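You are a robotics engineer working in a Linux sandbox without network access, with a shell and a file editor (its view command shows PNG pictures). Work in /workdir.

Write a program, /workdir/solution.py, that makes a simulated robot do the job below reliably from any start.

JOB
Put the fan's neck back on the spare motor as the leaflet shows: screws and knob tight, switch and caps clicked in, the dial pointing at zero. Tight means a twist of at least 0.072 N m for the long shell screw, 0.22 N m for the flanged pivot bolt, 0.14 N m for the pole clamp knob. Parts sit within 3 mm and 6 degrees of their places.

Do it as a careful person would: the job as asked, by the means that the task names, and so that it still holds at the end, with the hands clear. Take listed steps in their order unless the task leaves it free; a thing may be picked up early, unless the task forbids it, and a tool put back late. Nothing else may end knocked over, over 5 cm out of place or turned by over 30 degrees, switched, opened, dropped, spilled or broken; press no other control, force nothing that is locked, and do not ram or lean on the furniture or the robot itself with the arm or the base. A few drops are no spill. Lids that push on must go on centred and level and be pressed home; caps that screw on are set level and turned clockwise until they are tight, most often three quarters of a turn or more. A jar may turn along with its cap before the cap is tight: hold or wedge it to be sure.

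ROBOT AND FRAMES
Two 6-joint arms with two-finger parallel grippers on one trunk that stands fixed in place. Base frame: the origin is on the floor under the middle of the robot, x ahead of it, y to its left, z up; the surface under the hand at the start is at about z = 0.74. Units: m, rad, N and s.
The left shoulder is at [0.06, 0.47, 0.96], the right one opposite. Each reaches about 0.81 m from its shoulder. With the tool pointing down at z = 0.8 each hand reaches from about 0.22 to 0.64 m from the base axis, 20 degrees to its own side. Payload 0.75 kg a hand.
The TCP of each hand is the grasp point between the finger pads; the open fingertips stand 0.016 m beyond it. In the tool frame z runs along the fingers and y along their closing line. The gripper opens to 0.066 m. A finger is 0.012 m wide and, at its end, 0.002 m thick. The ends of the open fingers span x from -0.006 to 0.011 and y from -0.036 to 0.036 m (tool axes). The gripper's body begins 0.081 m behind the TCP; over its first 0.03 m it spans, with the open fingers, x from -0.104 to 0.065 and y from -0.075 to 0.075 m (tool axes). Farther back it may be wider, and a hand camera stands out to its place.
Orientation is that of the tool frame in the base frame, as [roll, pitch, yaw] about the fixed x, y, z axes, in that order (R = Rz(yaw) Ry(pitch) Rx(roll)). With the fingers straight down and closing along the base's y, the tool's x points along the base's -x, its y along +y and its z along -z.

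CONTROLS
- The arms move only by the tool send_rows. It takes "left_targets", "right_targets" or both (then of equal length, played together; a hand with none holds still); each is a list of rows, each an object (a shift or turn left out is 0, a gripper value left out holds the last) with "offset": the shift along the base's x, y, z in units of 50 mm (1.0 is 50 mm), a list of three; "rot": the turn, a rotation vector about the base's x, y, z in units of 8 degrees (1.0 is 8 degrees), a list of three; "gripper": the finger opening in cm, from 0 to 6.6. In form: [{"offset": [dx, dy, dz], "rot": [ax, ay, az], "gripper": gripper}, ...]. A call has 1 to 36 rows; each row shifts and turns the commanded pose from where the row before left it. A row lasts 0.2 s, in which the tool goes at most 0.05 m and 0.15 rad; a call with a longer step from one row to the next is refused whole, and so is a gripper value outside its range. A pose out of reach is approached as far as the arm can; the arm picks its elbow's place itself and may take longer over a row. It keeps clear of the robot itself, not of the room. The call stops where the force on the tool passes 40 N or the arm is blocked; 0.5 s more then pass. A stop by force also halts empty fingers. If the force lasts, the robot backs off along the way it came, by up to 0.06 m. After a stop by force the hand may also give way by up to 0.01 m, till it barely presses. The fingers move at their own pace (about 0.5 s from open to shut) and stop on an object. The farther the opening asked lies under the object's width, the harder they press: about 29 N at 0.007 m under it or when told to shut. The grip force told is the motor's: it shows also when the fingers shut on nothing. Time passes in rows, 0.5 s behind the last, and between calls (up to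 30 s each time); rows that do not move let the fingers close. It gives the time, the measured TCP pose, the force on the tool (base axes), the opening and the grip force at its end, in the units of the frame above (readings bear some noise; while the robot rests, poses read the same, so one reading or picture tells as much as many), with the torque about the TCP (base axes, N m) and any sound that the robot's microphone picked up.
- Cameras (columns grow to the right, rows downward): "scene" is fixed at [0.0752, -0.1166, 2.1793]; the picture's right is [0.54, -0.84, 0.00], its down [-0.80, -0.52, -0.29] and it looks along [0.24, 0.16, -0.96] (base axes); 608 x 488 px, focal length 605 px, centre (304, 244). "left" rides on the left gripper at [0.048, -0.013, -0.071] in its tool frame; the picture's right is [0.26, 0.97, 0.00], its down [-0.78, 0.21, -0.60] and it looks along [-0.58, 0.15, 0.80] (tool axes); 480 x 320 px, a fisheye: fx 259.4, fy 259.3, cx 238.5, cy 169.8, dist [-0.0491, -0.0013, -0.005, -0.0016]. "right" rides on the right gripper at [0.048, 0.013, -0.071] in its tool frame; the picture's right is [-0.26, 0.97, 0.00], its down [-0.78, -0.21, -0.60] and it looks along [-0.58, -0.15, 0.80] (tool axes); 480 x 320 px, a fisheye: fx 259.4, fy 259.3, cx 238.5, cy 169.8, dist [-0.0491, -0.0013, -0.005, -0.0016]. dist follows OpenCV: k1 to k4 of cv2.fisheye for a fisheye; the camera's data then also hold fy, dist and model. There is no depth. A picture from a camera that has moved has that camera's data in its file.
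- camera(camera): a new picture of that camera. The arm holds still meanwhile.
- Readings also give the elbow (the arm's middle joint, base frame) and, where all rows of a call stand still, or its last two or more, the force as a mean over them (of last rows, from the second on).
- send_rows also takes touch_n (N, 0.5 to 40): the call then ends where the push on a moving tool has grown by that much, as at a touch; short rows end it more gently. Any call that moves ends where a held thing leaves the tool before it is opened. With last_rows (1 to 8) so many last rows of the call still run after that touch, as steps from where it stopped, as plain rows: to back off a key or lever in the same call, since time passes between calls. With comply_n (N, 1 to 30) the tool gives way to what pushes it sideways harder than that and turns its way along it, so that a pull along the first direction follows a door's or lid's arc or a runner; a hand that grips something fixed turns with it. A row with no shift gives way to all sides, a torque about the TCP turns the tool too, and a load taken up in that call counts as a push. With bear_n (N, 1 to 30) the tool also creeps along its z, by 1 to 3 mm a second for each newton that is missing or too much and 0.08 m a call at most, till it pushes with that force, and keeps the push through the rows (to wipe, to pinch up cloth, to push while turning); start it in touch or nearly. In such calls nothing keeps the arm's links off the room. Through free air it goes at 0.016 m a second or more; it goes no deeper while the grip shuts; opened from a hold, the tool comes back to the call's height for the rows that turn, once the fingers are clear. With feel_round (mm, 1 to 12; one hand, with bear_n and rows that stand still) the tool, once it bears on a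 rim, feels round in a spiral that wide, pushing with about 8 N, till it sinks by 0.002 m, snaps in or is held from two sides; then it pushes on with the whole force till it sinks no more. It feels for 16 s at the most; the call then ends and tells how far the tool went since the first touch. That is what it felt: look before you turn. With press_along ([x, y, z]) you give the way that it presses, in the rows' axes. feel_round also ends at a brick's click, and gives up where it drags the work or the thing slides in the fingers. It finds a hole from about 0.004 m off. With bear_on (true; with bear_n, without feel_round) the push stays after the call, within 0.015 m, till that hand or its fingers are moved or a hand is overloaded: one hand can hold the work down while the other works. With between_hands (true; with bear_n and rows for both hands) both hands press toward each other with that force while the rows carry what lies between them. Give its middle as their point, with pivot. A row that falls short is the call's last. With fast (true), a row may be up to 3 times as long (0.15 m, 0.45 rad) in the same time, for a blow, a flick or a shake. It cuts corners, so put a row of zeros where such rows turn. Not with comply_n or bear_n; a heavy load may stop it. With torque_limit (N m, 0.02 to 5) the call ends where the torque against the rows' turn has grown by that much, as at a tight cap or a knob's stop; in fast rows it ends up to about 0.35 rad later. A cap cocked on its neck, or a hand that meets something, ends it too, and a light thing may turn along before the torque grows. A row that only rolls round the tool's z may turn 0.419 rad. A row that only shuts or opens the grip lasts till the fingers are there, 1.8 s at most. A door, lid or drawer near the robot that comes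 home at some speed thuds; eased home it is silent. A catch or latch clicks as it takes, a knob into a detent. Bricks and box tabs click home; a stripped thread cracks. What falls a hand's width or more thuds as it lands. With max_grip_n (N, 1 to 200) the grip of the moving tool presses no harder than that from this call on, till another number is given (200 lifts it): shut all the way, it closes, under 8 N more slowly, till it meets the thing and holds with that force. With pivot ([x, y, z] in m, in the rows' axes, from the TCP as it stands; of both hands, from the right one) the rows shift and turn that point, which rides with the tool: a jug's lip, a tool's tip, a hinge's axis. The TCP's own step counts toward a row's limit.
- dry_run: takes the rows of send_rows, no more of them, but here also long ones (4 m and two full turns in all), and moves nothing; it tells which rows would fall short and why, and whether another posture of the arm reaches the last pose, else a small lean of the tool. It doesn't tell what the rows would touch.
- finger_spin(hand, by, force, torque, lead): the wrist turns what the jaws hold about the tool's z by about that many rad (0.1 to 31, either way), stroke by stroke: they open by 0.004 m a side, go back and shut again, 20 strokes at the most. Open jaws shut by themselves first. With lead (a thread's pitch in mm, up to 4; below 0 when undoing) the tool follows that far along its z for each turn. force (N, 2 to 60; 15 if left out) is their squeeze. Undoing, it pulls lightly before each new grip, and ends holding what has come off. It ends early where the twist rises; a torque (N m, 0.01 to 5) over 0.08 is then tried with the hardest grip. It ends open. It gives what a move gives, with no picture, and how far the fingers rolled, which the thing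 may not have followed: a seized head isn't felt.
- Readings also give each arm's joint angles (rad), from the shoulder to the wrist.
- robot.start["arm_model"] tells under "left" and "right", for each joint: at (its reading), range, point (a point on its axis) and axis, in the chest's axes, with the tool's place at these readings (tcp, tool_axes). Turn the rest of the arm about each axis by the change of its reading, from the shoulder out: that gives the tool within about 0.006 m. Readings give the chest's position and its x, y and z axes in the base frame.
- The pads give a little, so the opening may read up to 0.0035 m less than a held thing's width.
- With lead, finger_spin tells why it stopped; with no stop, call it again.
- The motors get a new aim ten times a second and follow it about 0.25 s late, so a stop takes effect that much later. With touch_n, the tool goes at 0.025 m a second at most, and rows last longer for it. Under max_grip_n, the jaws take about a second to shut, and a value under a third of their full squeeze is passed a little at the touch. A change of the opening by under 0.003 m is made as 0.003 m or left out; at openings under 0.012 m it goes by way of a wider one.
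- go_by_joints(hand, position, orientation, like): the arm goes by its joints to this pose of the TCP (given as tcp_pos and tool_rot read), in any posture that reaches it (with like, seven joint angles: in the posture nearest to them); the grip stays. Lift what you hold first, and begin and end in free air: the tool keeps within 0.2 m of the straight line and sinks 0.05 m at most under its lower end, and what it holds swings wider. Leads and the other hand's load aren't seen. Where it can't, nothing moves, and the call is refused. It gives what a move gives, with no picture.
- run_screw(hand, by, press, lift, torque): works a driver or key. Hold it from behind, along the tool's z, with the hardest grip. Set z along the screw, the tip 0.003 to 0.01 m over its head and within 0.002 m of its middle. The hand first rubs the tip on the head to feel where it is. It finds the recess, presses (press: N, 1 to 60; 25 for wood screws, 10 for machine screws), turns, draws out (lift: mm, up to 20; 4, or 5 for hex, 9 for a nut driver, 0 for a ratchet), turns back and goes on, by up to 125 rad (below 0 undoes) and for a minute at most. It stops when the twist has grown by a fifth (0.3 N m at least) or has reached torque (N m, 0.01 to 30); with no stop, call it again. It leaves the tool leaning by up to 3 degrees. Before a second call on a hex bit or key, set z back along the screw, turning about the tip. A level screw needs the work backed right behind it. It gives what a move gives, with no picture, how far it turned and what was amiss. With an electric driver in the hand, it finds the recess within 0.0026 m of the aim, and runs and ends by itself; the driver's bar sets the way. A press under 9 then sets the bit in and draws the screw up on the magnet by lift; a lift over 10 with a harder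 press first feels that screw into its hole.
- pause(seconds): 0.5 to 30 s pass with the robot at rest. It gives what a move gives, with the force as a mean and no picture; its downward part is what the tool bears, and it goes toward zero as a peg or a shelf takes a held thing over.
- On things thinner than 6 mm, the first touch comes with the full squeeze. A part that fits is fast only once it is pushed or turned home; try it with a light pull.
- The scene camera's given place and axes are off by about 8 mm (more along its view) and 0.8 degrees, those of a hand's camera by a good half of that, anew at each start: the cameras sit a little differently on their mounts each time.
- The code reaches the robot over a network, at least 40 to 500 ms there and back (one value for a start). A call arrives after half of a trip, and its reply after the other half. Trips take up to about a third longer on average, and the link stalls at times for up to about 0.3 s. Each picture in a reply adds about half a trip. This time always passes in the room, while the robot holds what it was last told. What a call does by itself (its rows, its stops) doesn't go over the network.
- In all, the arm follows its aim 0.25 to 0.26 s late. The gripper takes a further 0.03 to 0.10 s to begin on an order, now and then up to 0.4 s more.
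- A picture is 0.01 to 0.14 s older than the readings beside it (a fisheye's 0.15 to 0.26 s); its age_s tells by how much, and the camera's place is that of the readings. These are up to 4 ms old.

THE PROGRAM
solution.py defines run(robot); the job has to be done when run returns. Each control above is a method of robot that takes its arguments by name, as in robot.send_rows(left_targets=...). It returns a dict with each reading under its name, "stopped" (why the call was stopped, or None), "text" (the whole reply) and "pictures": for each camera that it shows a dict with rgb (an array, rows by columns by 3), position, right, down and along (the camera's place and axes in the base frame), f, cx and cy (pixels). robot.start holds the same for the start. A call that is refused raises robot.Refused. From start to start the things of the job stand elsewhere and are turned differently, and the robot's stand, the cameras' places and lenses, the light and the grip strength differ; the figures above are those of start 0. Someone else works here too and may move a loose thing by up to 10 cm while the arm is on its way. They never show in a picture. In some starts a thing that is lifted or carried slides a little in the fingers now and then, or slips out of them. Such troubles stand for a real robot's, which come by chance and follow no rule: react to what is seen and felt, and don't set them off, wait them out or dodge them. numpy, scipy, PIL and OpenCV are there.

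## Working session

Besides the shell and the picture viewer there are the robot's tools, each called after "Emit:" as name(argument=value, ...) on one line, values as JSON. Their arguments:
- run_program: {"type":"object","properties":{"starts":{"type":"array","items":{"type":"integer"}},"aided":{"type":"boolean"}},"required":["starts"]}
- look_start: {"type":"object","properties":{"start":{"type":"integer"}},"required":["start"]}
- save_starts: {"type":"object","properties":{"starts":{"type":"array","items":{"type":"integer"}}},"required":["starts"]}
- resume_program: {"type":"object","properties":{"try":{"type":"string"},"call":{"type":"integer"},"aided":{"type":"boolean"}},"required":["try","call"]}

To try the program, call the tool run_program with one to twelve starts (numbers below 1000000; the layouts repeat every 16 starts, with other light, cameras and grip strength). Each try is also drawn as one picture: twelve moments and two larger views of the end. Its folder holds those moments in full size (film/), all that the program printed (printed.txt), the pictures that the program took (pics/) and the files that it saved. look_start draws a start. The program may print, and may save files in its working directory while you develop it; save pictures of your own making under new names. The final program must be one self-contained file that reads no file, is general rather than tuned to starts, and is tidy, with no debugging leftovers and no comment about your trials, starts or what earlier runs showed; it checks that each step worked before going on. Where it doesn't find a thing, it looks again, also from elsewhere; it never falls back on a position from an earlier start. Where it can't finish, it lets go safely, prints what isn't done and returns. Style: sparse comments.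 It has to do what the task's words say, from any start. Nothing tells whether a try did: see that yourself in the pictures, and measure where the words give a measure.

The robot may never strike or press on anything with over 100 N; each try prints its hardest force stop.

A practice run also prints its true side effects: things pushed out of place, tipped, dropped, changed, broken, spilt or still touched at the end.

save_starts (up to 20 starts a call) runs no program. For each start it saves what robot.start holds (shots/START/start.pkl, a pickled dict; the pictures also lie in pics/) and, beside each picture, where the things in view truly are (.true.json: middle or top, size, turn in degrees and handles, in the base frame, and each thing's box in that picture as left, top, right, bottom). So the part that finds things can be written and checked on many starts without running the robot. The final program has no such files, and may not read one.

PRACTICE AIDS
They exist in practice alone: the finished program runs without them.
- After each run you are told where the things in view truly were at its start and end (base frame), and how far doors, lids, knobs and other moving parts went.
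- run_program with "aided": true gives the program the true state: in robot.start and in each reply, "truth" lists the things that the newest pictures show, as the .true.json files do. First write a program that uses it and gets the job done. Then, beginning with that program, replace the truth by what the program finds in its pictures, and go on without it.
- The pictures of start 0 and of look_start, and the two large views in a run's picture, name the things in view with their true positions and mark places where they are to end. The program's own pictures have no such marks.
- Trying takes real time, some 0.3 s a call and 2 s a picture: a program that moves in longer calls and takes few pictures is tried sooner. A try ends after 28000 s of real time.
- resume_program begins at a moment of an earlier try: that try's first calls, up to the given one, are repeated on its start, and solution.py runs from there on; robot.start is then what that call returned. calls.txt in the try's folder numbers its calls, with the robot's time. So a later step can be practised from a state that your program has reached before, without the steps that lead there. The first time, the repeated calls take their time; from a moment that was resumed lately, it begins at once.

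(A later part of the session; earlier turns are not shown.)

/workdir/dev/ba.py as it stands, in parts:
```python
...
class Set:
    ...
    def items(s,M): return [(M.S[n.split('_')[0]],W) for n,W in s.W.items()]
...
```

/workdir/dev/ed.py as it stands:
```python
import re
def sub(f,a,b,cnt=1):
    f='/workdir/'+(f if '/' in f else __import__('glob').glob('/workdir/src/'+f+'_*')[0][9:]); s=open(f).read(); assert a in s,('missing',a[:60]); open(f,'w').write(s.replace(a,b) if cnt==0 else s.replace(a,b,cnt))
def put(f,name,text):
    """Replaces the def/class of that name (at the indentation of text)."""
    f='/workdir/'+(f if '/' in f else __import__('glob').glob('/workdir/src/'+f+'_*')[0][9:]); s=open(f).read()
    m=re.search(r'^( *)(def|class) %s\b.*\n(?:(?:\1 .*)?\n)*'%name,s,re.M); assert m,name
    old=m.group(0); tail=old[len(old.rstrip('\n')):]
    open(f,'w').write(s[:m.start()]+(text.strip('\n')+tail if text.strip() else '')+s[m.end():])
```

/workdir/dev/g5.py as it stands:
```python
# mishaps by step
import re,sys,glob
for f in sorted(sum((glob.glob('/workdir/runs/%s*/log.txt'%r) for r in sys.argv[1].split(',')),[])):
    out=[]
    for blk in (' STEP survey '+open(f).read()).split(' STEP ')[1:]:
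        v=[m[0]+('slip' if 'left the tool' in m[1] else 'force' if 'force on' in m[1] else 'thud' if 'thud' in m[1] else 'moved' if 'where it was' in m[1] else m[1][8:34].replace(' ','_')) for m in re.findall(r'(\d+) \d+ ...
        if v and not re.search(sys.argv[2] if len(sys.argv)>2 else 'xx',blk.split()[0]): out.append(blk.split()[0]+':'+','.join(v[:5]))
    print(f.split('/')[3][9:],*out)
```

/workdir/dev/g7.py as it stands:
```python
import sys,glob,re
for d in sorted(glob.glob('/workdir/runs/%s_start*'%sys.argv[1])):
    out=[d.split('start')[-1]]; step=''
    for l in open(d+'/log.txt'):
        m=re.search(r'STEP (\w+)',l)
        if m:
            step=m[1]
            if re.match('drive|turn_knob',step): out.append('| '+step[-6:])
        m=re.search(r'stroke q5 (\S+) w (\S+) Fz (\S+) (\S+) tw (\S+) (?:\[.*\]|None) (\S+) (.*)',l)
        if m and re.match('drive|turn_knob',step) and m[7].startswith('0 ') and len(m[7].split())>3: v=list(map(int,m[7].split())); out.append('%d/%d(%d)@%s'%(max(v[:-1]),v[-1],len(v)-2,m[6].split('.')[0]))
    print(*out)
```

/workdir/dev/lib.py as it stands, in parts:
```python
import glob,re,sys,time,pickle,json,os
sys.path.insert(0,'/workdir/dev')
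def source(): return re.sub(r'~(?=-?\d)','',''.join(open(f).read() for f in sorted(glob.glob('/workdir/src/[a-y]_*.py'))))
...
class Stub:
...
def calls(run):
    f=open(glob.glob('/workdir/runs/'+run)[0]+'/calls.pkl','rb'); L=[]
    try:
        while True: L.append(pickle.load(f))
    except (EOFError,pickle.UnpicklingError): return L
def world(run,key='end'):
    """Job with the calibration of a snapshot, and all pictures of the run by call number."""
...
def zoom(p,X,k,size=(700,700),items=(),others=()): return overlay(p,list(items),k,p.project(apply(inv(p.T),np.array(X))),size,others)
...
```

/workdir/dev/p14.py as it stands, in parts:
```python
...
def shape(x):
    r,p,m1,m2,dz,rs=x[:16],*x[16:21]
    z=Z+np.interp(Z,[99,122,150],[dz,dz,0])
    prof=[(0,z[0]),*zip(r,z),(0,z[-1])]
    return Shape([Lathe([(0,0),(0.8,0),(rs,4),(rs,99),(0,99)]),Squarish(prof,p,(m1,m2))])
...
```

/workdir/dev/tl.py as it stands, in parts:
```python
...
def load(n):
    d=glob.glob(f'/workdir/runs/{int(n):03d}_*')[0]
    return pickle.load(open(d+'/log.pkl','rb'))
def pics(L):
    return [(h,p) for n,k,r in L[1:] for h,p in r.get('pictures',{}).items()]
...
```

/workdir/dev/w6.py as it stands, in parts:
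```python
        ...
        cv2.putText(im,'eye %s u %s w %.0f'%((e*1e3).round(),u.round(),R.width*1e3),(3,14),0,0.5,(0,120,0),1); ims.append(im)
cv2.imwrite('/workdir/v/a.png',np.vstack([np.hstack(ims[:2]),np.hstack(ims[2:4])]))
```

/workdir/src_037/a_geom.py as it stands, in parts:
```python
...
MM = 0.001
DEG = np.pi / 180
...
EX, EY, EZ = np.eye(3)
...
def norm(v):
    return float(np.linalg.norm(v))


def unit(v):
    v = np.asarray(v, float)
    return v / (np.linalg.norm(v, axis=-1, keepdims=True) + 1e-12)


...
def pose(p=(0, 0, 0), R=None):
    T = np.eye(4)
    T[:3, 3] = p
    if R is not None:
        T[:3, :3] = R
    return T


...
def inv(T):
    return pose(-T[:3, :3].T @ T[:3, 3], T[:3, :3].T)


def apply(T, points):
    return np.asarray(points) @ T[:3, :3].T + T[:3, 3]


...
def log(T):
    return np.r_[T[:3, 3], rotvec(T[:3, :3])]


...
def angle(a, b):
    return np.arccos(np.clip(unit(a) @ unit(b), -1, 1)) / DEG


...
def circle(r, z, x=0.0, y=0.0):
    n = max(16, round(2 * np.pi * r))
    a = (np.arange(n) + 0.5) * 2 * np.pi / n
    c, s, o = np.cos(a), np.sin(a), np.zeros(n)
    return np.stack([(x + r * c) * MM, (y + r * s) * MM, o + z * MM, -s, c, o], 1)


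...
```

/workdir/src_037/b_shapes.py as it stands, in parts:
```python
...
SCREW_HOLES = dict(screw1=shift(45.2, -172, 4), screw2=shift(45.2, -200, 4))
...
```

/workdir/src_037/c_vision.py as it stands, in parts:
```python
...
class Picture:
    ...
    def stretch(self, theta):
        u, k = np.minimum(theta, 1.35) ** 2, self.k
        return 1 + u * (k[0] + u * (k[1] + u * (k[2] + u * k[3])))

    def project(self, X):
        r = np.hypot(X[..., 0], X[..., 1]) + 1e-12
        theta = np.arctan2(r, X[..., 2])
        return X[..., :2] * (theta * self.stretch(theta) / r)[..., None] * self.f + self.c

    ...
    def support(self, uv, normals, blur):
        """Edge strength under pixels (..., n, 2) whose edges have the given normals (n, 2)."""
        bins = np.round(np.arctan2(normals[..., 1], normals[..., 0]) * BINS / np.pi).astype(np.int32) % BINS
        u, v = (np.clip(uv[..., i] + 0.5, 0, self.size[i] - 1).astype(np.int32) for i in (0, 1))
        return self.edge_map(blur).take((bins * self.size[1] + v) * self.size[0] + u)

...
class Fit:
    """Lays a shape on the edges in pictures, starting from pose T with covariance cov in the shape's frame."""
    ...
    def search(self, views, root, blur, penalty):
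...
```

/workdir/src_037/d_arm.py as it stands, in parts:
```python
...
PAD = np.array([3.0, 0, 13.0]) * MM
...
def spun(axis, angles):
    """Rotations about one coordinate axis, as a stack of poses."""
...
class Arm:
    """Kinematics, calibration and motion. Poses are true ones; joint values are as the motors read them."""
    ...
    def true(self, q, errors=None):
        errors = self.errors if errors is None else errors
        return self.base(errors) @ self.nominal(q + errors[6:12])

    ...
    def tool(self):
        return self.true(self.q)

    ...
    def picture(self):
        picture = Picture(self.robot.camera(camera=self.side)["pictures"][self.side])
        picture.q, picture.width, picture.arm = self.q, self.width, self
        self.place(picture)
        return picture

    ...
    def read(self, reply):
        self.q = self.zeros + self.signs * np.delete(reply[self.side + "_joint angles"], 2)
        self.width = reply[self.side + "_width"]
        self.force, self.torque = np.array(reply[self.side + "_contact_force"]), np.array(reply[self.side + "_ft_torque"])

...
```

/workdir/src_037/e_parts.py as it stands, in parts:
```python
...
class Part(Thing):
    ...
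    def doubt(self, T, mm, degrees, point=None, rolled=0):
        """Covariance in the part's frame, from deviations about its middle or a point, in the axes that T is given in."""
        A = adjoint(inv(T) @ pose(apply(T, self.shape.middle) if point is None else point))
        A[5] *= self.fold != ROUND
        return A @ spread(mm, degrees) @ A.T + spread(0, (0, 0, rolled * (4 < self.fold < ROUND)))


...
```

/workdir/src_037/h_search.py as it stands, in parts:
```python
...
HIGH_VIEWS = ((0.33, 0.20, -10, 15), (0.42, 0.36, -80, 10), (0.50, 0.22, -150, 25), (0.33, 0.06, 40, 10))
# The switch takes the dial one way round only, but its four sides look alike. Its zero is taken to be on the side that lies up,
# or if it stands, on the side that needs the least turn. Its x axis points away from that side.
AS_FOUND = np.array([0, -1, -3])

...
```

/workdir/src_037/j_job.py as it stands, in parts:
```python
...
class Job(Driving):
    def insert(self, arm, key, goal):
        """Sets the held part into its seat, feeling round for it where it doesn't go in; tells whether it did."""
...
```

```bash
cd /workdir
python3 - <<'E'
import sys; sys.path.insert(0,'/workdir/dev')
from ed import *
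sub('h','''Its zero is taken to be on the side that lies up,
# or if it stands''','''Its zero is taken to be on the side that it lies on,
# or if it stands''')
sub('h','np.array([0, -1, -3])','np.array([0, -1, 3])')
E
cd dev; python g5.py 037 | cut -c1-420; python g7.py 037 | cut -c1-200
```

```text
112 screw2:711that_lies_out_of_reach,725the_right_shell_screw_does,757the_right_shell_screw_isn',802slip
113 turn_screw2:571the_right_shell_screw_isn',682slip bush:1343thud,1370slip,1678the_cord_bush_doesn't_lie_
114 washer:850the_washer_isn't_in_the_fi bolt:926the_pivot_bolt_doesn't_lie
116
117 turn_screw1:567slip
118 bolt:816the_pivot_bolt_isn't_in_th,863the_pivot_bolt_doesn't_lie
119 knob:1402the_clamp_knob_doesn't_lie
121 dial:1374moved
122 lower:161slip,184slip switch:261moved,398the_switch_doesn't_lie_as_ sleeve:591force,594force,612force,634force,637force
124 sleeve:339force,342force turn_bolt:1364the_pivot_bolt_isn't_in_it,1451the_pivot_bolt_doesn't_lie turn_bolt:1642slip
125 turn_screw2:625the_right_shell_screw_isn',626that_lies_out_of_reach,627that_lies_out_of_reach,628that_lies_out_of_reach,629that_lies_out_of_reach turn_bolt:834slip dial:1353force,1416force,1453force,1522force,1634force
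126 turn_screw2:722slip,730slip bolt:1060the_pivot_bolt_isn't_in_th,1084the_pivot_bolt_isn't_in_th turn_bolt:1271slip
112 | screw1 23/22(9)@-123 | screw2 8/1(5)@-176 10/6(5)@-180 8/5(5)@179 9/3(5)@176 10/5(6)@176 23/22(9)@159 | e_bolt 7/-1(5)@132 45/42(7)@112 | n_knob 18/-1(22)@-5 16/-1(23)@75 60/54(19)@1
113 | screw1 23/18(9)@-135 | screw2 26/24(7)@73 | e_bolt 47/40(7)@-161
114 | screw1 24/19(7)@-88 | screw2 6/1(5)@38 12/0(15)@-144 40/16(16)@68 | e_bolt 44/44(6)@-55 | n_knob 14/2(20)@-96 14/0(21)@-39 44/45(10)@-149
116 | screw1 13/4(14)@131 11/-2(14)@-32 11/-4(14)@148 22/20(13)@6 | screw2 23/23(9)@-42 | e_bolt 45/40(10)@-109 | n_knob 13/-6(19)@-9 14/-4(21)@47 52/39(7)@-2
117 | screw1 12/-1(6)@-123 12/1(6)@162 8/3(5)@118 8/0(5)@63 10/1(13)@-141 13/5(15)@30 10/-1(6)@-21 9/0(5)@-72 12/1(13)@130 11/6(14)@-58
118 | screw1 26/23(7)@-105 | screw2 23/20(10)@-145 | e_bolt 45/45(5)@54 | n_knob 15/7(19)@143 19/12(21)@-153 35/36(8)@134
119 | screw1 23/22(6)@-88 | screw2 8/-1(5)@-78 8/-5(5)@-78 7/-2(5)@-78 5/0(2)@-78 9/-5(5)@-111 21/9(8)@-130 | e_bolt 44/43(9)@147 | n_knob 12/3(20)@115 10/-1(19)@172 71/61(6)@126
121 | screw1 9/-2(12)@126 35/25(16)@-47 26/20(4)@-53 | screw2 37/18(7)@-107 | e_bolt 45/45(8)@-160 | n_knob 16/-3(21)@-107 17/8(21)@-51 38/31(6)@-91
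122 | screw1 22/14(10)@-76 | screw2 23/16(10)@-70 | e_bolt 49/43(7)@113 | n_knob 11/-2(20)@118 11/4(20)@175 50/49(8)@132
124 | screw1 8/2(13)@125 11/4(13)@-54 8/8(13)@139 9/3(13)@-47 7/3(5)@-77 8/2(5)@-115 8/8(10)@90 27/22(13)@59 | screw2 26/23(11)@-140 | e_bolt 46/42(10)@155 | n_knob 14/7(20)@-21 16/7(21)@32 34/29(6)@0
125 | e_bolt 56/3(21)@-148 66/51(11)@-156 | n_knob 15/3(21)@159 15/2(21)@-149 39/34(9)@177
126 | screw1 23/21(13)@-152 | screw2 8/0(13)@87 10/3(14)@-72 27/25(7)@-111 | e_bolt 46/47(4)@126 | n_knob 16/-7(23)@113 15/5(21)@172 44/50(9)@132
```

```bash
cd /workdir; for s in 112 113 125; do echo == $s; W=140 dev/L 037_start$s "STEP screw2" "TROUBLE" "settled\|upper shell" | sed 's/right shell //' | head -26; done
```

```text
== 112
686 996s STEP screw2 real 1304 cpu 74
686 996s route screw 0.91 right direct tilt 30 slope 0 w 8 open 15
691 1012s refine screw n 96 score 0.40 moved 0.7,-0.3,0.1 -0.1,0.1,0.0 est-true 0.9,-0.3,0.0 tilt 0/0 yaw -0/-90.0
698 1020s gripped 1.3,1.0,1.1 rot 0.2,-0.0,-0.2 F -8.4,-6.6,3.0 w 7.9 z 60.4
711 1030s grasp screw n 111 score 0.42 moved 0.4,0.3,-0.1 1.0,-1.3,-0.0 est-true 0.7,0.9,-0.4 tilt 2/1 yaw -0/-90.0
711 1030s TROUBLE that lies out of reach
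== 113
493 674s STEP screw2 real 940 cpu 52
493 674s route screw 0.92 right direct tilt 30 slope 0 w 8 open 15
498 689s refine screw n 100 score 0.39 moved -0.2,-0.1,-0.1 -0.0,0.1,-0.0 est-true 0.0,-0.1,-0.1 tilt 0/0 yaw -0/-90.0
506 697s gripped 0.1,0.7,-2.0 rot 0.0,0.0,0.1 F -14.4,-10.2,2.5 w 7.8 z 57.2
515 703s grasp screw n 122 score 0.30 moved 1.1,-0.7,-0.3 -0.4,-1.8,-0.1 est-true 0.4,-0.5,-0.2 tilt 2/2 yaw -0/-90.0
518 707s grasp screw n 122 score 0.40 moved -0.3,1.3,0.2 2.9,0.2,0.0 est-true -0.1,0.6,0.1 tilt 3/2 yaw -0/-91.0
541 728s inserted 2.3,-0.1,5.5 rot -0.3,-0.0,0.2 F -15.5,-22.1,2.8 w 7.8 z 124.0
545 732s refine screw n 52 score 0.27 moved 0.2,-0.7,-2.2 0.9,0.2,-0.0 est-true -0.6,-70.7,-3.4 tilt 1/0 yaw -1/-72.0
545 732s refine screw n 52 score 0.32 moved -1.4,-3.0,1.3 1.8,1.4,-0.0 est-true -2.2,-73.0,0.1 tilt 3/0 yaw -1/-72.0
545 732s STEP turn_screw2 real 1043 cpu 55
556 749s stroke q5 -2.66 w 0.0 Fz -1 0.6,-0.0,1.2 tw 0.01 [0.419, 0.063, 0.743] -137.00
560 753s stroke q5 -2.66 w 0.0 Fz -3 0.7,-0.0,-0.2 tw 0.01 [0.419, 0.063, 0.743] -137.00
564 757s stroke q5 -2.66 w 0.0 Fz -2 -0.1,0.8,-2.0 tw 0.01 [0.419, 0.063, 0.743] -137.00
567 759s stroke q5 -2.66 w 0.0 Fz 0 -0.1,0.7,-1.4 tw 0.01 [0.419, 0.063, 0.743] -137.00
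571 764s TROUBLE the screw isn't in its hole
== 125
502 784s STEP screw2 real 1030 cpu 66
502 784s route screw 0.22 right direct tilt 15 slope 0 w 8 open 15
507 798s refine screw n 90 score 0.38 moved 0.6,0.3,0.0 0.2,0.2,0.0 est-true 0.8,0.3,-0.0 tilt 0/0 yaw 0/-90.0
517 808s gripped -1.2,-0.5,-3.6 rot 0.0,0.6,-0.0 F -11.2,-5.6,3.1 w 7.8 z 56.2
527 817s grasp screw n 107 score 0.44 moved 0.3,0.5,-0.2 2.0,-1.9,0.0 est-true 1.4,0.2,0.1 tilt 3/2 yaw -0/-90.0
530 821s grasp screw n 101 score 0.31 moved 0.1,0.8,0.2 1.7,-0.3,0.0 est-true 0.9,1.2,-0.2 tilt 1/1 yaw 30/-59.0
543 833s inserted 1.2,1.4,39.4 rot 0.4,0.0,-0.1 F -0.3,-1.0,9.5 w 7.8 z 157.3
545 834s grasp screw n 105 score 0.28 moved 0.1,-0.2,0.1 -1.3,-0.2,0.0 est-true 0.6,2.2,-0.5 tilt 2/6 yaw 29/-60.0
554 843s inserted 2.0,2.7,38.7 rot 0.6,-0.4,-0.1 F 3.6,3.4,9.9 w 7.8 z 156.6
556 844s grasp screw n 102 score 0.39 moved -2.1,-2.5,0.0 -8.2,5.1,-0.1 est-true 0.4,1.2,-2.1 tilt 11/11 yaw 28/-60.0
559 849s grasp screw n 106 score 0.31 moved -0.3,-0.5,-0.2 -1.2,0.7,-0.0 est-true 3.6,2.3,-0.9 tilt 2/7 yaw -1/-89.0
582 873s inserted -2.5,-3.4,3.7 rot -1.7,0.6,-0.1 F -14.1,-16.1,0.7 w 7.8 z 121.5
586 877s refine screw n 65 score 0.28 moved -0.3,-0.1,0.2 0.1,-0.3,0.0 est-true -2.5,-72.7,-0.4 tilt 1/0 yaw 29/0.0
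586 877s refine screw n 63 score 0.30 moved -1.8,-2.0,1.4 -3.8,2.9,-0.0 est-true -4.0,-74.5,0.8 tilt 6/0 yaw 29/0.0
586 877s STEP turn_screw2 real 1172 cpu 68
602 898s stroke q5 -2.70 w 0.0 Fz 0 -0.6,0.6,-1.5 tw -0.01 [0.439, 0.067, 0.828] 0.00
611 906s stroke q5 -2.70 w 0.0 Fz 2 -2.5,2.7,-2.8 tw -0.01 [0.438, 0.064, 0.828] 2.00
618 913s stroke q5 -2.70 w 0.0 Fz 1 -0.7,-0.0,-2.6 tw -0.02 [0.438, 0.064, 0.828] 2.00
621 916s stroke q5 -2.70 w 0.0 Fz 3 -1.5,1.6,-2.6 tw -0.01 [0.438, 0.064, 0.828] 2.00
625 921s TROUBLE the screw isn't in its hole
```

```bash
cd /workdir; sed -n '/^518 /,/^541 /p' runs/037_start113/log.txt | cut -c1-700 | head -5; sed -n '/^518 /,/inserted/p' runs/037_start113/log.txt | tail -1 | cut -c1-600; sed -n '/^559 /,/inserted/p' runs/037_start125/log.txt | tail -2 | cut -c1-700; cd dev; export OMP_NUM_THREADS=1 OPENBLAS_NUM_THREADS=1; cat > k4.py <<'E'
from lib import *
ims=[]
for run,ns in (('037_start113',(515,518,545)),('037_start125',(527,530,545,556,559))):
    job,P=world(run,'screw2')
    for n in ns:
        p=P[n]; X=apply(p.arm.true(p.q),[0.003,0,0.03]); im=zoom(p,X,2.6,(400,400)); cv2.putText(im,str(n),(5,20),0,.7,(0,255,0),2); ims.append(im)
cv2.imwrite('/workdir/v/a.png',np.vstack([np.hstack(ims[:4]),np.hstack(ims[4:])]))
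E
python k4.py
```

```text
518 707s grasp right shell screw n 122 score 0.40 moved -0.3,1.3,0.2 2.9,0.2,0.0 est-true -0.1,0.6,0.1 tilt 3/2 yaw -0/-91.0
518 707s refine upper shell n 310 score 0.42 moved -1.3,-0.2,-0.0 0.3,0.3,-0.2 est-true -0.2,-0.7,0.1 tilt 0/0 yaw -1/-91.0
524 713s settled 0.1,-0.0,5.6 rot 0.3,-0.2,0.1 F 4.8,4.8,-1.8 w 7.8 z 164.3
   s -1.0,-0.2,5.9 Fz-2;   s 0.0,0.0,6.1 Fz3;   s 0.4,0.4,2.0 Fz-1;   s -0.7,-1.1,2.2 Fz1;   s 2.3,0.9,1.8 Fz1;   s 2.3,1.2,1.2 Fz8;   s 2.6,-0.4,0.8 Fz4;   s 2.9,-0.7,0.7 Fz8;   s 3.1,0.2,-0.9 Fz5;   s 0.7,1.8,33.6 Fz1;   s 0.5,0.0,33.3 Fz0;   s -2.6,0.1,28.3 Fz-2;   s -0.4,0.6,24.5 Fz-2;   s -1.6,-1.6,12.2 Fz2;   s -0.8,-0.4,6.2 Fz-1;   s -0.9,-0.1,2.4 Fz3;   s -0.7,-0.4,0.5 Fz3;541 728s inserted 2.3,-0.1,5.5 rot -0.3,-0.0,0.2 F -15.5,-22.1,2.8 w 7.8 z 124.0
545 732s refine right shell screw n 52 score 0.27 moved 0.2,-0.7,-2.2 0.9,0.2,-0.0 est-true -0.6,-70.7,-3.4 tilt 1/0 yaw -1/-72.0
   s -1.0,-0.2,5.9 Fz-2;   s 0.0,0.0,6.1 Fz3;   s 0.4,0.4,2.0 Fz-1;   s -0.7,-1.1,2.2 Fz1;   s 2.3,0.9,1.8 Fz1;   s 2.3,1.2,1.2 Fz8;   s 2.6,-0.4,0.8 Fz4;   s 2.9,-0.7,0.7 Fz8;   s 3.1,0.2,-0.9 Fz5;   s 0.7,1.8,33.6 Fz1;   s 0.5,0.0,33.3 Fz0;   s -2.6,0.1,28.3 Fz-2;   s -0.4,0.6,24.5 Fz-2;   s -1.6,-1.6,12.2 Fz2;   s -0.8,-0.4,6.2 Fz-1;   s -0.9,-0.1,2.4 Fz3;   s -0.7,-0.4,0.5 Fz3;541 728s inserted 2.3,-0.1,5.5 rot -0.3,-0.0,0.2 F -15.5,-22.1,2.8 w 7.8 z 124.0
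571 861s settled -0.4,0.5,5.3 rot -0.1,-0.5,-0.1 F -3.4,-3.2,-3.3 w 7.8 z 163.5
   s 1.0,0.3,6.0 Fz2;   s 0.7,0.0,4.2 Fz2;   s 0.5,-0.3,1.9 Fz2;   s 0.4,-0.4,1.3 Fz5;   s 0.4,-0.4,-1.0 Fz4;   s -0.0,-0.1,25.1 Fz3;   s 0.7,1.1,23.6 Fz-1;   s 1.0,0.4,21.2 Fz-0;   s -1.3,-1.6,11.5 Fz-0;   s -1.7,-1.6,2.3 Fz3;   s -3.0,-3.0,-1.3 Fz1;582 873s inserted -2.5,-3.4,3.7 rot -1.7,0.6,-0.1 F -14.1,-16.1,0.7 w 7.8 z 121.5
```

View /workdir/v/a.png

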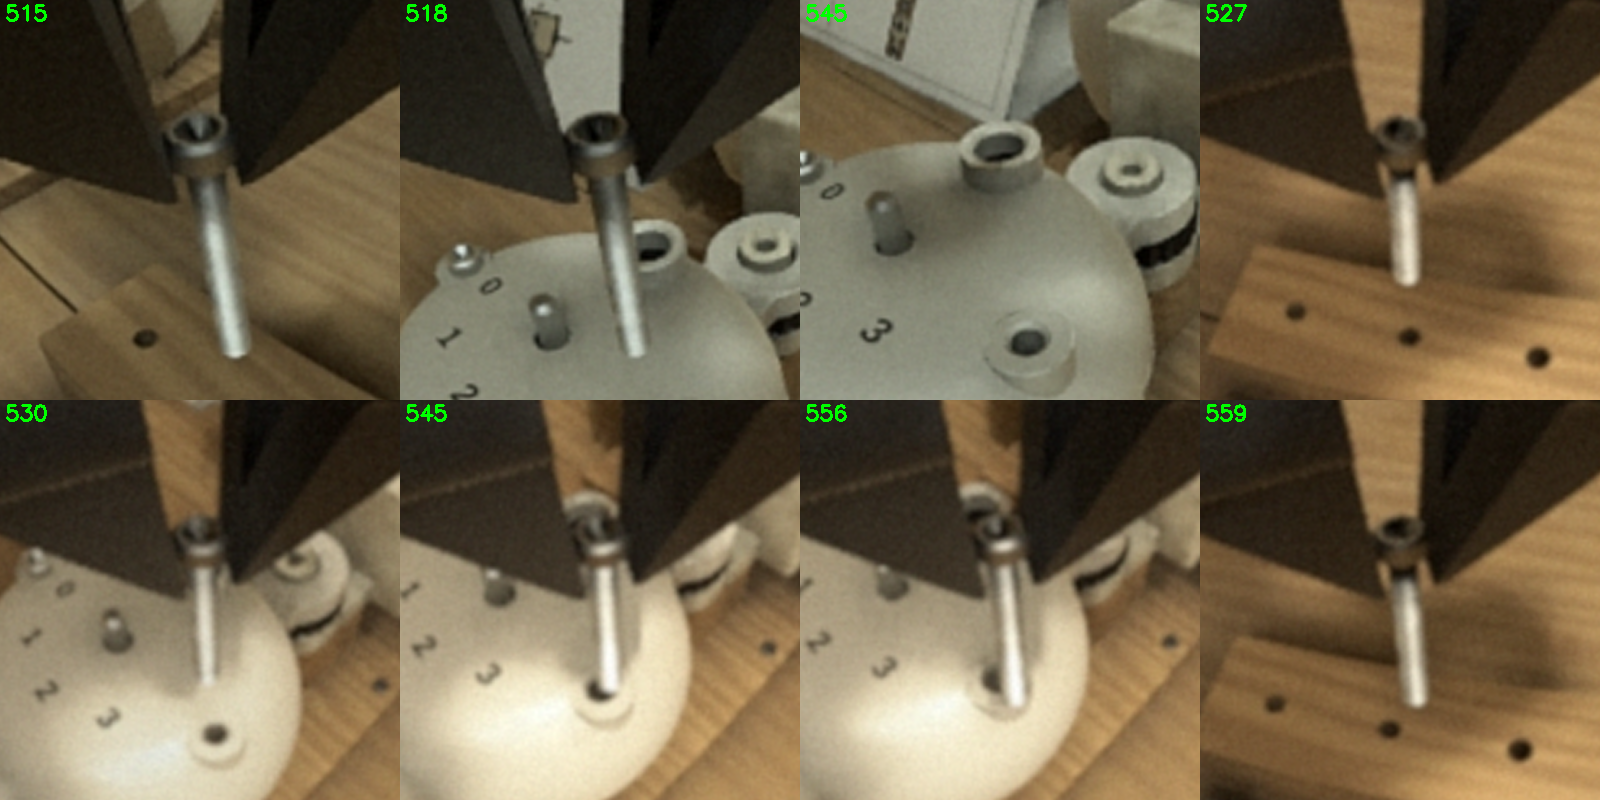

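```bash
cd /workdir
cd dev; export OMP_NUM_THREADS=1 OPENBLAS_NUM_THREADS=1; cat > k5.py <<'E'
from lib import *
rows=[]
for d in sorted(glob.glob('/workdir/runs/03[57]_start*')):
    run=d.split('/')[-1]; t=open(d+'/log.txt').read(); L={n:r for n,name,k,r in calls(run) if 'clock' in r}; job=Job(Stub(L[0]))
    for key in('screw1','screw2'):
        m=re.search(r'STEP %s .*?STEP'%key,t,re.S)
        if not m: continue
        seg=m.group(0); r=re.search(r'route .*screw (\S+) (\w+) (\w+) tilt (\d+)',seg); ins=re.findall(r'(\d+) \d+s inserted \S+,\S+,(\S+) ',seg); se=re.findall(r'(\d+) \d+s settled',seg)
        if not ins: continue
        arm=job.arms[r.group(2)=='right']; arm.read(L[int(se[0])]); s0=arm.stretch(arm.q); arm.read(L[int(se[1])])
        rows.append((round(arm.stretch(arm.q)*1e3),round(s0*1e3),run[9:],key[-1],r.group(2),r.group(4),' '.join(h for n,h in ins)))
for r in sorted(rows): print(*r)
E
python k5.py; cat ../src/c_vision.py
```

```text
367 547 121 1 left 8 14.2
371 549 99 1 left 8 3.9
373 567 111 1 left 23 4.6
376 554 118 1 left 8 4.6
381 564 103 1 left 23 5.2
381 564 119 1 left 23 4.7
381 565 114 1 left 23 5.2
386 554 102 1 left 8 4.1
386 565 98 1 left 23 5.0
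392 566 107 1 left 15 4.4
395 561 116 1 left 8 39.8 14.1
400 559 100 1 left 8 3.5
400 565 121 2 left 8 5.3
400 582 124 1 left 30 14.4
400 583 108 1 left 30 4.9
408 566 99 2 left 8 13.5
408 571 102 2 left 8 5.2
409 588 97 1 left 38 6.9
412 589 112 1 left 38 39.5 6.3
413 573 118 2 left 8 4.6
414 588 113 1 left 38 6.2
416 590 111 2 left 23 5.1
422 581 98 2 left 23 5.3
423 578 124 2 left 38 39.3 4.5
425 576 116 2 left 8 39.9 39.8 4.7
426 582 101 1 left 38 14.2
429 582 117 1 left 38 39.9 14.6
429 583 119 2 left 23 5.1
431 585 107 2 left 15 40.2 39.5 39.7 39.9 39.5 39.8 4.7
433 579 108 2 left 38 5.0
435 586 126 1 left 38 5.5
439 576 100 2 left 8 27.9 26.5 5.0
448 579 104 2 left 23 15.1
453 584 103 2 left 23 4.9
456 583 114 2 left 23 13.5
467 585 104 1 left 15 4.6
578 527 125 2 right 15 39.4 38.7 3.7
580 527 122 2 right 23 4.7
588 541 126 2 right 30 40.2 39.2 39.2 4.5
590 547 101 2 right 30 5.3
591 526 122 1 right 38 5.6
592 520 125 1 right 23 5.9
592 527 109 2 right 15 5.2
593 520 109 1 right 23 4.6
594 541 97 2 right 30 4.6
594 548 117 2 right 30 14.2
597 538 113 2 right 30 5.5


# ---------------------------------------------------------------- pictures

GAMMA = 2.2
BINS = 8
DRAWS = np.random.default_rng(0).standard_normal((1500, 6))
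DRAWS[0] = 0
WIDE_SEARCH = dict(blurs=(8, 4, 2, 1), reaches=(5, 3, 2, 1.5))


def frame_of(data):
    U, _, V = np.linalg.svd(np.array([data["right"], data["down"], data["along"]]).T)
    return pose(data["position"], U @ V)


class Picture:
    """A fisheye picture. T is the camera's pose; blockers are shapes that ride with it."""

    def __init__(self, data):
        self.rgb = np.ascontiguousarray(data["rgb"])
        self.f, self.c, self.k = np.array([data["f"], data["fy"]]), np.array([data["cx"], data["cy"]]), data["dist"]
        self.T = frame_of(data)
        self.light = cv2.GaussianBlur(cv2.LUT(self.rgb, (np.arange(256, dtype="f4") / 255) ** GAMMA), (0, 0), 0.6)
        self.size = np.array(self.rgb.shape[1::-1])
        self.blockers, self.maps = [], {}

    def stretch(self, theta):
        u, k = np.minimum(theta, 1.35) ** 2, self.k
        return 1 + u * (k[0] + u * (k[1] + u * (k[2] + u * k[3])))

    def project(self, X):
        r = np.hypot(X[..., 0], X[..., 1]) + 1e-12
        theta = np.arctan2(r, X[..., 2])
        return X[..., :2] * (theta * self.stretch(theta) / r)[..., None] * self.f + self.c

    def rays(self, uv):
        m = (np.asarray(uv, float) - self.c) / self.f
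        theta = r = np.linalg.norm(m, axis=-1, keepdims=True) + 1e-12
        for _ in range(10):
            theta = r / self.stretch(theta)
        return np.concatenate([m / r * np.sin(theta), np.cos(theta)], -1)

    def inside(self, uv, margin=3):
        return ((uv > margin) & (uv < self.size - 1 - margin)).all(-1) & (((uv - self.c) ** 2).sum(-1) < self.f[0] ** 2)

    def flow(self, X):
        """How the pixels of points move with a twist given in the camera's frame."""
        G = np.stack([self.project(X + e * 1e-6) - self.project(X - e * 1e-6) for e in np.eye(3)], -1) / 2e-6
        return np.concatenate([G, np.cross(X[:, None], G)], -1)

    def edge_map(self, blur):
        """Edge strength, 0 to 255, for each direction of the gradient."""
        if 0 not in self.maps:
            image = cv2.GaussianBlur(self.rgb.astype("f4"), (0, 0), 0.7)
            gx, gy = cv2.Scharr(image, -1, 1, 0, scale=1 / 32), cv2.Scharr(image, -1, 0, 1, scale=1 / 32)
            ones = np.ones((1, 3), "f4")
            power, phase = cv2.cartToPolar(cv2.transform(gx * gx - gy * gy, ones), cv2.transform(2 * gx * gy, ones))
            strength = power / (power + 20 + 0.7 * cv2.blur(power, (7, 7)))
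            turns = np.arange(BINS, dtype="f4") * np.float32(2 * np.pi / BINS)
            self.maps[0] = np.array([(255 * strength * np.maximum(0, np.cos(phase - a)) ** 2).astype("u1") for a in turns])
        if blur not in self.maps:
            disc = cv2.getStructuringElement(cv2.MORPH_ELLIPSE, (2 * blur + 1,) * 2)
            self.maps[blur] = np.array([cv2.GaussianBlur(cv2.dilate(m, disc), (0, 0), 0.8 * blur) for m in self.maps[0]])
        return self.maps[blur]

    def support(self, uv, normals, blur):
        """Edge strength under pixels (..., n, 2) whose edges have the given normals (n, 2)."""
        bins = np.round(np.arctan2(normals[..., 1], normals[..., 0]) * BINS / np.pi).astype(np.int32) % BINS
        u, v = (np.clip(uv[..., i] + 0.5, 0, self.size[i] - 1).astype(np.int32) for i in (0, 1))
        return self.edge_map(blur).take((bins * self.size[1] + v) * self.size[0] + u)

    def match(self, uv, normals, reach):
        """The offset of the likeliest edge along each normal, and how clear it is."""
        offsets = np.arange(-reach - 1, reach + 1.01, 0.5)
        along = normals[:, None, ::-1] * [1, -1]
        line_ = uv[:, None] + offsets[:, None] * normals[:, None]
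        a, b, c = (cv2.remap(self.light, (line_ + s * along).astype("f4"), None, cv2.INTER_CUBIC, borderMode=cv2.BORDER_REPLICATE)
                   for s in (-1, 0, 1))
        mean = (a + b + c) / 3
        change = mean[:, 2:] - mean[:, :-2]
        across, aside = np.linalg.norm(change, axis=-1), np.linalg.norm(c - a, axis=-1)[:, 2:-2] / 2
        shown = np.linalg.norm(change * (np.maximum(mean[:, 1:-1], 0) + 0.003) ** (1 / GAMMA - 1), axis=-1)[:, 1:-1] * 255 / GAMMA
        before, here, after = across[:, :-2], across[:, 1:-1], across[:, 2:]
        merit = ((here > before) & (here >= after) & (here > 2 * aside) & (shown > 3)) * np.sqrt(shown)
        best = np.arange(len(uv)), (merit * np.exp(-0.85 * (offsets[2:-2] / reach) ** 2)).argmax(1)
        bend = np.minimum(before[best] - 2 * here[best] + after[best], -1e-7)
        clear = (merit[best] > 0) * shown[best] / (shown[best] + 10)
        return np.where(clear > 0, offsets[2:-2][best[1]] + 0.25 * (before[best] - after[best]) / bend, 0), clear

    def hidden(self, X, others):
        """Which points (camera frame) lie behind one of the others, given as (shape, pose in the room)."""
        depth, rays, out = np.linalg.norm(X, axis=1), unit(X), np.zeros(len(X), bool)
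        for shape, C in self.blockers + [(s, inv(self.T) @ T) for s, T in others]:
            middle = apply(C, shape.middle)
            nearest = np.clip(rays @ middle, 0, depth)[:, None] * rays
            ids = np.flatnonzero(~out & (((nearest - middle) ** 2).sum(1) < shape.radius ** 2))
            if len(ids):
                out[ids] = shape.hit(inv(C)[:3, 3], rays[ids] @ C[:3, :3]) < depth[ids] - 0.5 * MM
        return out

    def depth_map(self, backdrop, others):
        """How far each pixel sees, or zero where it doesn't end on the backdrop."""
        u, v = np.meshgrid(*(np.arange(1.5, n, 4) for n in self.size))
        rays = self.rays(np.stack([u.ravel(), v.ravel()], 1))
        seen = [(s, inv(self.T) @ T) for s, T in [backdrop, *others]] + self.blockers
        depths = np.array([shape.hit(inv(C)[:3, 3], rays @ C[:3, :3]) for shape, C in seen], "f4")
        depth = np.where(depths[0] < depths.min(0) + 2 * MM, depths[0], 0).reshape(u.shape)
        depth = cv2.erode(depth, cv2.getStructuringElement(cv2.MORPH_CROSS, (3, 3)))
        return cv2.resize(depth, tuple(self.size.tolist()), interpolation=cv2.INTER_NEAREST)

    def pixels(self, points, depth):
        """Which points of the room show, their pixels as indices, and how far off they are."""
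        X = apply(inv(self.T).astype("f4"), points.astype("f4"))
        far = np.sqrt((X * X).sum(1))
        ids = np.flatnonzero((far < 0.5) & (X[:, 2] > 0.5 * far))
        uv = self.project(X[ids])
        u, v = np.clip(uv + 0.5, 0, self.size - 1).astype(int).T
        shown = self.inside(uv) & (depth[v, u] > far[ids] - 6 * MM)
        return ids[shown], (v[shown], u[shown]), far[ids[shown]]

    def tints(self, bare):
        """For each pixel how unlike wood it is, how red and how bright, given pixels that mostly show the bare table."""
        r, g, b = cv2.split(cv2.GaussianBlur(GAMMA * np.log(self.rgb.astype("f4") + 4), (0, 0), 0.7))
        warm, blue, bright = (v - np.median(v[bare]) for v in (r - g, b - g, g))
        grey, red = blue - 0.6 * warm, warm + 0.6 * blue
        return np.dstack([np.clip(np.maximum((grey - 0.08) / 0.4, (red - 0.07) / 0.2), 0, 1), red, bright])

    def visible(self, shape, T, others, apart=2.0):
        """Edge samples of a shape at pose T that this picture can show, some pixels apart."""
        C = inv(self.T) @ T
        eye = inv(C)[:3, 3]
        edges = shape.edges(eye)
        X = apply(C, edges[:, :3])
        uv = self.project(X)
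        length = np.linalg.norm(self.project(X + edges[:, 3:] @ C[:3, :3].T * MM) - uv, axis=1)
        ids = np.flatnonzero((np.diff(np.floor(np.cumsum(np.r_[0, np.minimum(length / apart, 1)]))) > 0) & self.inside(uv))
        ids = ids[~self.hidden(X[ids], others)]
        if len(ids):
            ids = ids[shape.hit(eye, unit(edges[ids, :3] - eye)) > np.linalg.norm(X[ids], axis=1) - 0.1 * MM]
        return edges[ids]

    def trace(self, edges, T):
        """Pixels and normals of edge samples, and the pixels' flow with a twist in the shape's own frame."""
        C = inv(self.T) @ T
        X = apply(C, edges[:, :3])
        uv = self.project(X)
        tangents = unit(self.project(X + edges[:, 3:] @ C[:3, :3].T * 1e-5) - uv)
        return uv, tangents[:, ::-1] * [1, -1], self.flow(X) @ adjoint(C)


class Fit:
    """Lays a shape on the edges in pictures, starting from pose T with covariance cov in the shape's frame."""

    def __init__(self, shape, T, cov, pictures, others, blurs=(1,), reaches=(3, 2, 1.5)):
        self.T, self.information, self.score, self.count = T, np.zeros((6, 6)), 0.0, 0
        values, vectors = np.linalg.eigh(cov)
        root = vectors * np.sqrt(np.maximum(values, 0))
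        views = self.views(shape, pictures, others)
        for stage, blur in enumerate(blurs if views else ()):
            self.search(views, root * 0.45 ** stage, blur, 0.004 * (stage == 0))
        if views and max(np.abs(p.trace(e[:1], T)[0] - p.trace(e[:1], self.T)[0]).max() for p, e in views) > 3:
            views = self.views(shape, pictures, others)
        for reach in reaches if views else ():
            self.descend(views, reach, T, cov)

    def views(self, shape, pictures, others):
        found = [(p, p.visible(shape, self.T, others)) for p in pictures]
        return [(p, edges) for p, edges in found if len(edges) > 5]

    def search(self, views, root, blur, penalty):
        twists = (DRAWS @ root.T).astype("f4")
        every = 1 + sum(len(edges) for _, edges in views) // 300
        total, count = 0, 0
        for picture, edges in views:
            uv, normals, flow = picture.trace(edges[::every], self.T)
            tried = (twists @ flow.reshape(-1, 6).T.astype("f4")).reshape(len(twists), -1, 2) + uv.astype("f4")
            total, count = total + picture.support(tried, normals, blur).sum(1), count + len(uv)
        self.T = self.T @ exp(twists[np.argmax(total / (255 * count) - penalty * (DRAWS ** 2).sum(1))].astype(float))

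    def descend(self, views, reach, start, cov):
        rows = []
        for picture, edges in views:
            uv, normals, flow = picture.trace(edges, self.T)
            rows.append(np.c_[np.einsum("ni,nij->nj", normals, flow), np.stack(picture.match(uv, normals, reach), 1)])
        rows = np.vstack(rows)
        J, offset, clear = rows[:, :6], rows[:, 6], rows[:, 7]
        back, step = log(inv(self.T) @ start), np.zeros(6)
        for _ in range(4):
            weight = clear / (1 + ((offset - J @ step) / (0.3 * reach)) ** 2)
            self.information = J.T @ (J * weight[:, None])
            step = back + np.linalg.solve(np.eye(6) + cov @ self.information, cov @ J.T @ (weight * (offset - J @ back)))
        self.T, self.count = self.T @ exp(step), len(rows)
        self.score = float(np.mean(clear * (np.abs(offset - J @ step) < 0.8)))
```

```bash
cd /workdir/dev; export OMP_NUM_THREADS=1 OPENBLAS_NUM_THREADS=1; cat > k6.py <<'E'
# collects held-screw pictures
from lib import *
C=[]
for d in sorted(glob.glob('/workdir/runs/03[457]_start*')):
    run=d.split('/')[-1]; t=open(d+'/log.txt').read()
    if not os.path.exists(d+'/state_screw2.pkl'): continue
    L=calls(run); S=pickle.load(open(d+'/state_screw2.pkl','rb')); pics={}
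    for n,name,k,r in L:
        if name=='camera': pics[n]=(k['camera'],r['pictures'][k['camera']],{a:b for a,b in last.items() if a not in('pictures','truth')},[u for u in r.get('truth') or [] if 'shell screw' in u['name']])
        elif 'clock' in r: last=r
    for key in('screw1','screw2'):
        m=re.search(r'STEP %s .*?(STEP|TROUBLE)'%key,t,re.S)
        if not m: continue
        seg=m.group(0); r=re.search(r'route .*screw (\S+) (\w+) (\w+) tilt (\d+)',seg)
        ev=[(int(n),w) for n,w in re.findall(r'(\d+) \d+s (grasp|held|inserted)',seg)]
        g=int(re.search(r'(\d+) \d+s gripped',seg).group(1)) if 'gripped' in seg else None
        if ev: C.append(dict(run=run,key=key,ev=ev,grip={a:b for a,b in [x[3] for x in L if x[0]==g][0].items() if a!='pictures'},pics={n:pics[n] for n,w in ev if n in pics}))
pickle.dump(C,open('/workdir/cases/screws.pkl','wb')); print(len(C),sum(len(c['pics']) for c in C))
E
python k6.py; sed -n 1,75p ../src/a_geom.py | grep -v "^$"
```

```text
63 154
import collections
import contextlib
import copy
import functools
import itertools
import cv2
import numpy as np
from scipy import ndimage
from scipy.spatial import ConvexHull
MM = 0.001
DEG = np.pi / 180
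TABLE = 0.74
EX, EY, EZ = np.eye(3)
# ---------------------------------------------------------------- poses
def norm(v):
    return float(np.linalg.norm(v))
def unit(v):
    v = np.asarray(v, float)
    return v / (np.linalg.norm(v, axis=-1, keepdims=True) + 1e-12)
def rot(w):
    return cv2.Rodrigues(np.asarray(w, float))[0]
def rotvec(R):
    w = np.array([R[2, 1] - R[1, 2], R[0, 2] - R[2, 0], R[1, 0] - R[0, 1]]) / 2
    s, c = norm(w), (np.trace(R) - 1) / 2
    if s < 1e-4:
        return w if c > 0 else cv2.Rodrigues(np.ascontiguousarray(R))[0].ravel()
    return w * np.arctan2(s, c) / s
def pose(p=(0, 0, 0), R=None):
    T = np.eye(4)
    T[:3, 3] = p
    if R is not None:
        T[:3, :3] = R
    return T
def shift(x=0.0, y=0.0, z=0.0):
    """A translation given in millimetres."""
    return pose(np.array([x, y, z]) * MM)
def turn(axis, degrees):
    return pose(R=rot(np.asarray(axis) * degrees * DEG))
def inv(T):
    return pose(-T[:3, :3].T @ T[:3, 3], T[:3, :3].T)
def apply(T, points):
    return np.asarray(points) @ T[:3, :3].T + T[:3, 3]
def exp(x):
    return pose(x[:3], rot(x[3:6]))
def log(T):
    return np.r_[T[:3, 3], rotvec(T[:3, :3])]
def about(point, w):
    R = rot(w)
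```

```bash
cd /workdir/dev; export OMP_NUM_THREADS=1 OPENBLAS_NUM_THREADS=1; cat > sw.py <<'E'
def swung(picture, tool, grasp, doubt, aside=4):
    """A held screw's grasp, swung about the pads till its shank ends where the picture shows it to end; and how well that agrees."""
    pitches, yaws = (a.ravel() for a in np.meshgrid(np.arange(-40, 40.1, 0.5), np.arange(-aside, aside + 0.1, 0.4)))
    swings = pose(PAD) @ spun(0, yaws * DEG) @ spun(1, pitches * DEG) @ pose(-PAD)
    C = (inv(picture.T) @ tool @ swings @ grasp)[:, None, :3]
    tip, axis = C[..., 3], C[..., 2]
    across = unit(np.cross(tip, axis)) * 2.4 * MM
    ahead, arc = np.cross(across, axis), np.linspace(0, np.pi, 12)[:, None]
    shank = tip + axis * np.linspace(0, 34, 40)[:, None] * MM
    strengths, lengths = [], []
    for points in (shank + across, shank - across, tip + across * np.cos(arc) + ahead * np.sin(arc)):
        uv = picture.project(points)
        steps, middles = np.diff(uv, axis=1), (uv[:, 1:] + uv[:, :-1]) / 2
        strengths.append(sum(picture.support(middles, steps[..., ::-1] * [1, -1], blur) / 510 for blur in (0, 1)))
        lengths.append(np.linalg.norm(steps, axis=-1))
    usual = (strengths[0] + strengths[1])[:, 15:].mean(1).max() / 2
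    merits = sum(((s - TAU * usual) * l).sum(1) * w for s, l, w in zip(strengths, lengths, (1, 1, WEND))) / usual
    merits -= PRI * np.log1p((pitches / doubt) ** 2)
    return swings[merits.argmax()] @ grasp, merits.max()
TAU,WEND,PRI=0.45,2,1.0
E
cat > k7.py <<'E'
from lib import *
exec(open('sw.py').read())
for a in sys.argv[1:]: exec(a)
C=pickle.load(open('/workdir/cases/screws.pkl','rb')); ims=[]; job=None
for c in C:
    S=pickle.load(open(f"/workdir/runs/{c['run']}/state_screw2.pkl",'rb'))
    if job is None: job=Job(Stub(S['start']))
    side=next(iter(c['pics'].values()))[0]; arm=Arm(Stub(S['start']),side); arm.__dict__.update(S['arms'][side=='right']); part=job.parts[c['key']]
    arm.read(c['grip']); g=inv(arm.tool)@S['bench']@SCREW_HOLES[c['key']]; g=pose(-apply(g,[0,0,.0425])*EY)@g; out=[]; touched=True
    for n,w in c['ev']:
        if w=='inserted': out.append('|'); touched=True; continue
        if n not in c['pics']: continue
        _,d,last,tr=c['pics'][n]; arm.read(last); arm.robot.next=d; p=arm.picture(); tool=arm.tool
        f=Fit(part.shape,tool@g,part.doubt(g,(.4,.25,.4),(1.2,2.5,1.5),PAD),[p],[],(2,1)); g=inv(tool)@f.T
        t0=time.time(); g1,m=swung(p,tool,g,5); t0=time.time()-t0
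        f=Fit(part.shape,tool@g1,part.doubt(g1,(.3,.2,.3),(.5,.7,1.5),PAD),[p],[],(),(2,1.5)); g=inv(tool)@f.T
        t=min(tr,key=lambda t:norm(apply(f.T,part.shape.middle)-t['centre'])) if tr else {}
        out.append('%d:%.1f,%.1f(%.0f/%s)'%(len(ims),*g[:2,3]*1e3,angle(f.T[:3,2],EZ),t.get('tilt')))
        im=zoom(p,apply(f.T,[0,0,.006]),2.6,(100,130)); q=(p.project(apply(inv(p.T),apply(f.T,[0,0,.006])))-p.project(apply(inv(p.T),f.T[:3,3])))*2.6+[50,65]
        cv2.circle(im,tuple(np.round(q*8).astype(int)),10,(0,0,255),-1,cv2.LINE_AA,3); cv2.putText(im,str(len(ims)),(1,11),0,.4,(0,255,0),1); ims.append(im)
    print(c['run'][9:],c['key'][-1],*out)
ims+=[ims[0]*0]*(-len(ims)%16); cv2.imwrite('/workdir/v/a.png',np.vstack([np.hstack(ims[i:i+16]) for i in range(0,len(ims),16)])); print(t0)
E
python k7.py > /tmp/k7.txt; tail -1 /tmp/k7.txt; python3 - <<'E'
import re,numpy as np
D=[]
for l in open('/tmp/k7.txt'):
    bad=False
    for seg in l.split('|'):
        v=np.array([[float(a),float(b)] for a,b in re.findall(r':(\S+?),(\S+?)\(',seg)])
        if len(v)>1: d=np.diff(v,axis=0); D+=list(d); bad|=np.abs(d).max()>1.2
    if bad or l.count('|')>1: print('*' if bad else ' ',l.strip())
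D=np.array(D); print(len(D),np.median(np.abs(D),0),D.std(0))
E
```

```text
0.05456972122192383
  73 1 4:7.8,-0.5(1/1) 5:7.5,-0.3(3/3) | 6:10.5,1.4(6/5) | 7:9.1,1.4(4/6) |
* 73 2 8:16.0,-1.0(12/0) 9:6.9,1.0(2/2) | 10:8.2,-1.2(4/3) | 11:7.5,1.3(3/3) |
* 76 1 16:24.5,0.5(1/0) 17:35.6,-1.1(21/2) |
  78 1 20:25.4,0.7(1/0) 21:25.4,0.5(0/2) | 22:31.2,-0.9(12/3) | 23:27.7,0.2(5/4) |
* 78 2 24:24.9,-0.1(0/2) 25:24.5,1.8(1/1) | 26:26.9,1.6(3/4) |
* 79 2 27:16.4,0.1(2/1) 28:25.9,-1.5(15/1) |
* 93 2 35:12.9,1.6(2/3) 36:12.8,3.1(1/1) |
* 100 1 37:6.6,-0.0(2/2) 38:5.1,0.1(4/2) |
* 100 2 39:6.1,0.5(2/2) 40:4.8,-0.9(3/1) | 41:6.2,-0.9(12/12) | 42:10.5,1.4(18/17) |
* 102 1 47:5.9,-0.8(2/2) 48:12.0,-2.0(9/1) |
* 102 2 49:14.2,-2.1(10/1) 50:12.7,-2.1(10/1) |
* 103 1 51:19.3,1.8(3/2) 52:29.5,1.1(16/1) |
* 104 1 55:-5.7,-2.6(4/3) 56:-4.4,-4.1(4/2) |
* 107 1 59:11.1,-0.6(2/2) 60:17.4,-2.5(9/1) |
  107 2 61:11.6,0.9(1/1) 62:12.0,1.8(1/1) | 63:15.8,1.2(6/2) | 64:13.8,1.2(5/2) | 65:15.2,1.1(6/2) | 66:16.6,0.4(7/1) | 67:12.2,1.2(0/1) | 68:16.4,0.8(6/1) |
* 109 2 75:13.5,-0.3(0/0) 76:12.0,0.5(2/1) |
* 98 1 85:15.9,0.6(3/2) 86:26.5,-1.8(17/1) |
* 99 1 89:8.9,0.1(1/1) 90:16.8,-2.3(12/1) |
  112 1 93:24.6,1.2(3/2) 94:25.1,1.0(0/1) | 95:30.8,0.1(12/2) |
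* 114 1 101:15.1,-0.1(3/2) 102:22.5,-2.9(12/1) |
* 114 2 103:15.7,-0.0(2/1) 104:24.1,-1.5(14/1) |
* 116 1 105:17.6,-2.4(13/2) 106:15.2,-1.9(10/0) | 107:11.3,-1.9(5/1) |
* 116 2 108:7.2,0.1(1/1) 109:17.7,-0.9(16/0) | 110:9.0,-1.1(4/2) | 111:9.5,-2.7(4/2) |
  117 1 112:26.0,0.1(2/0) 113:26.0,0.1(1/2) | 114:28.4,0.3(5/7) 115:28.5,0.4(2/4) |
* 118 2 120:16.1,-2.0(10/1) 121:8.6,-0.2(1/0) |
* 119 1 122:18.2,0.8(2/1) 123:29.9,-1.4(17/1) |
* 119 2 124:18.8,0.3(2/1) 125:28.4,-1.8(15/1) |
* 124 1 134:22.4,1.0(1/1) 135:33.5,-0.5(20/1) |
  124 2 136:28.6,-0.4(1/2) 137:28.3,-0.4(0/3) | 138:29.5,-0.2(2/5) |
* 125 2 141:10.5,0.6(3/2) 142:25.4,2.9(25/1) | 143:14.7,2.7(9/6) | 144:16.6,-1.0(11/11) 145:16.7,0.2(7/7) |
* 126 1 146:28.4,-1.6(3/3) 147:28.7,-0.4(2/2) |
* 126 2 148:22.3,-0.2(1/2) 149:22.2,1.3(3/3) | 150:27.4,1.4(8/6) 151:25.5,-0.4(4/5) | 152:27.2,0.0(6/6) | 153:27.5,-0.1(2/3) |
65 [0.4 0.5] [4.55821256 1.1124428 ]
```

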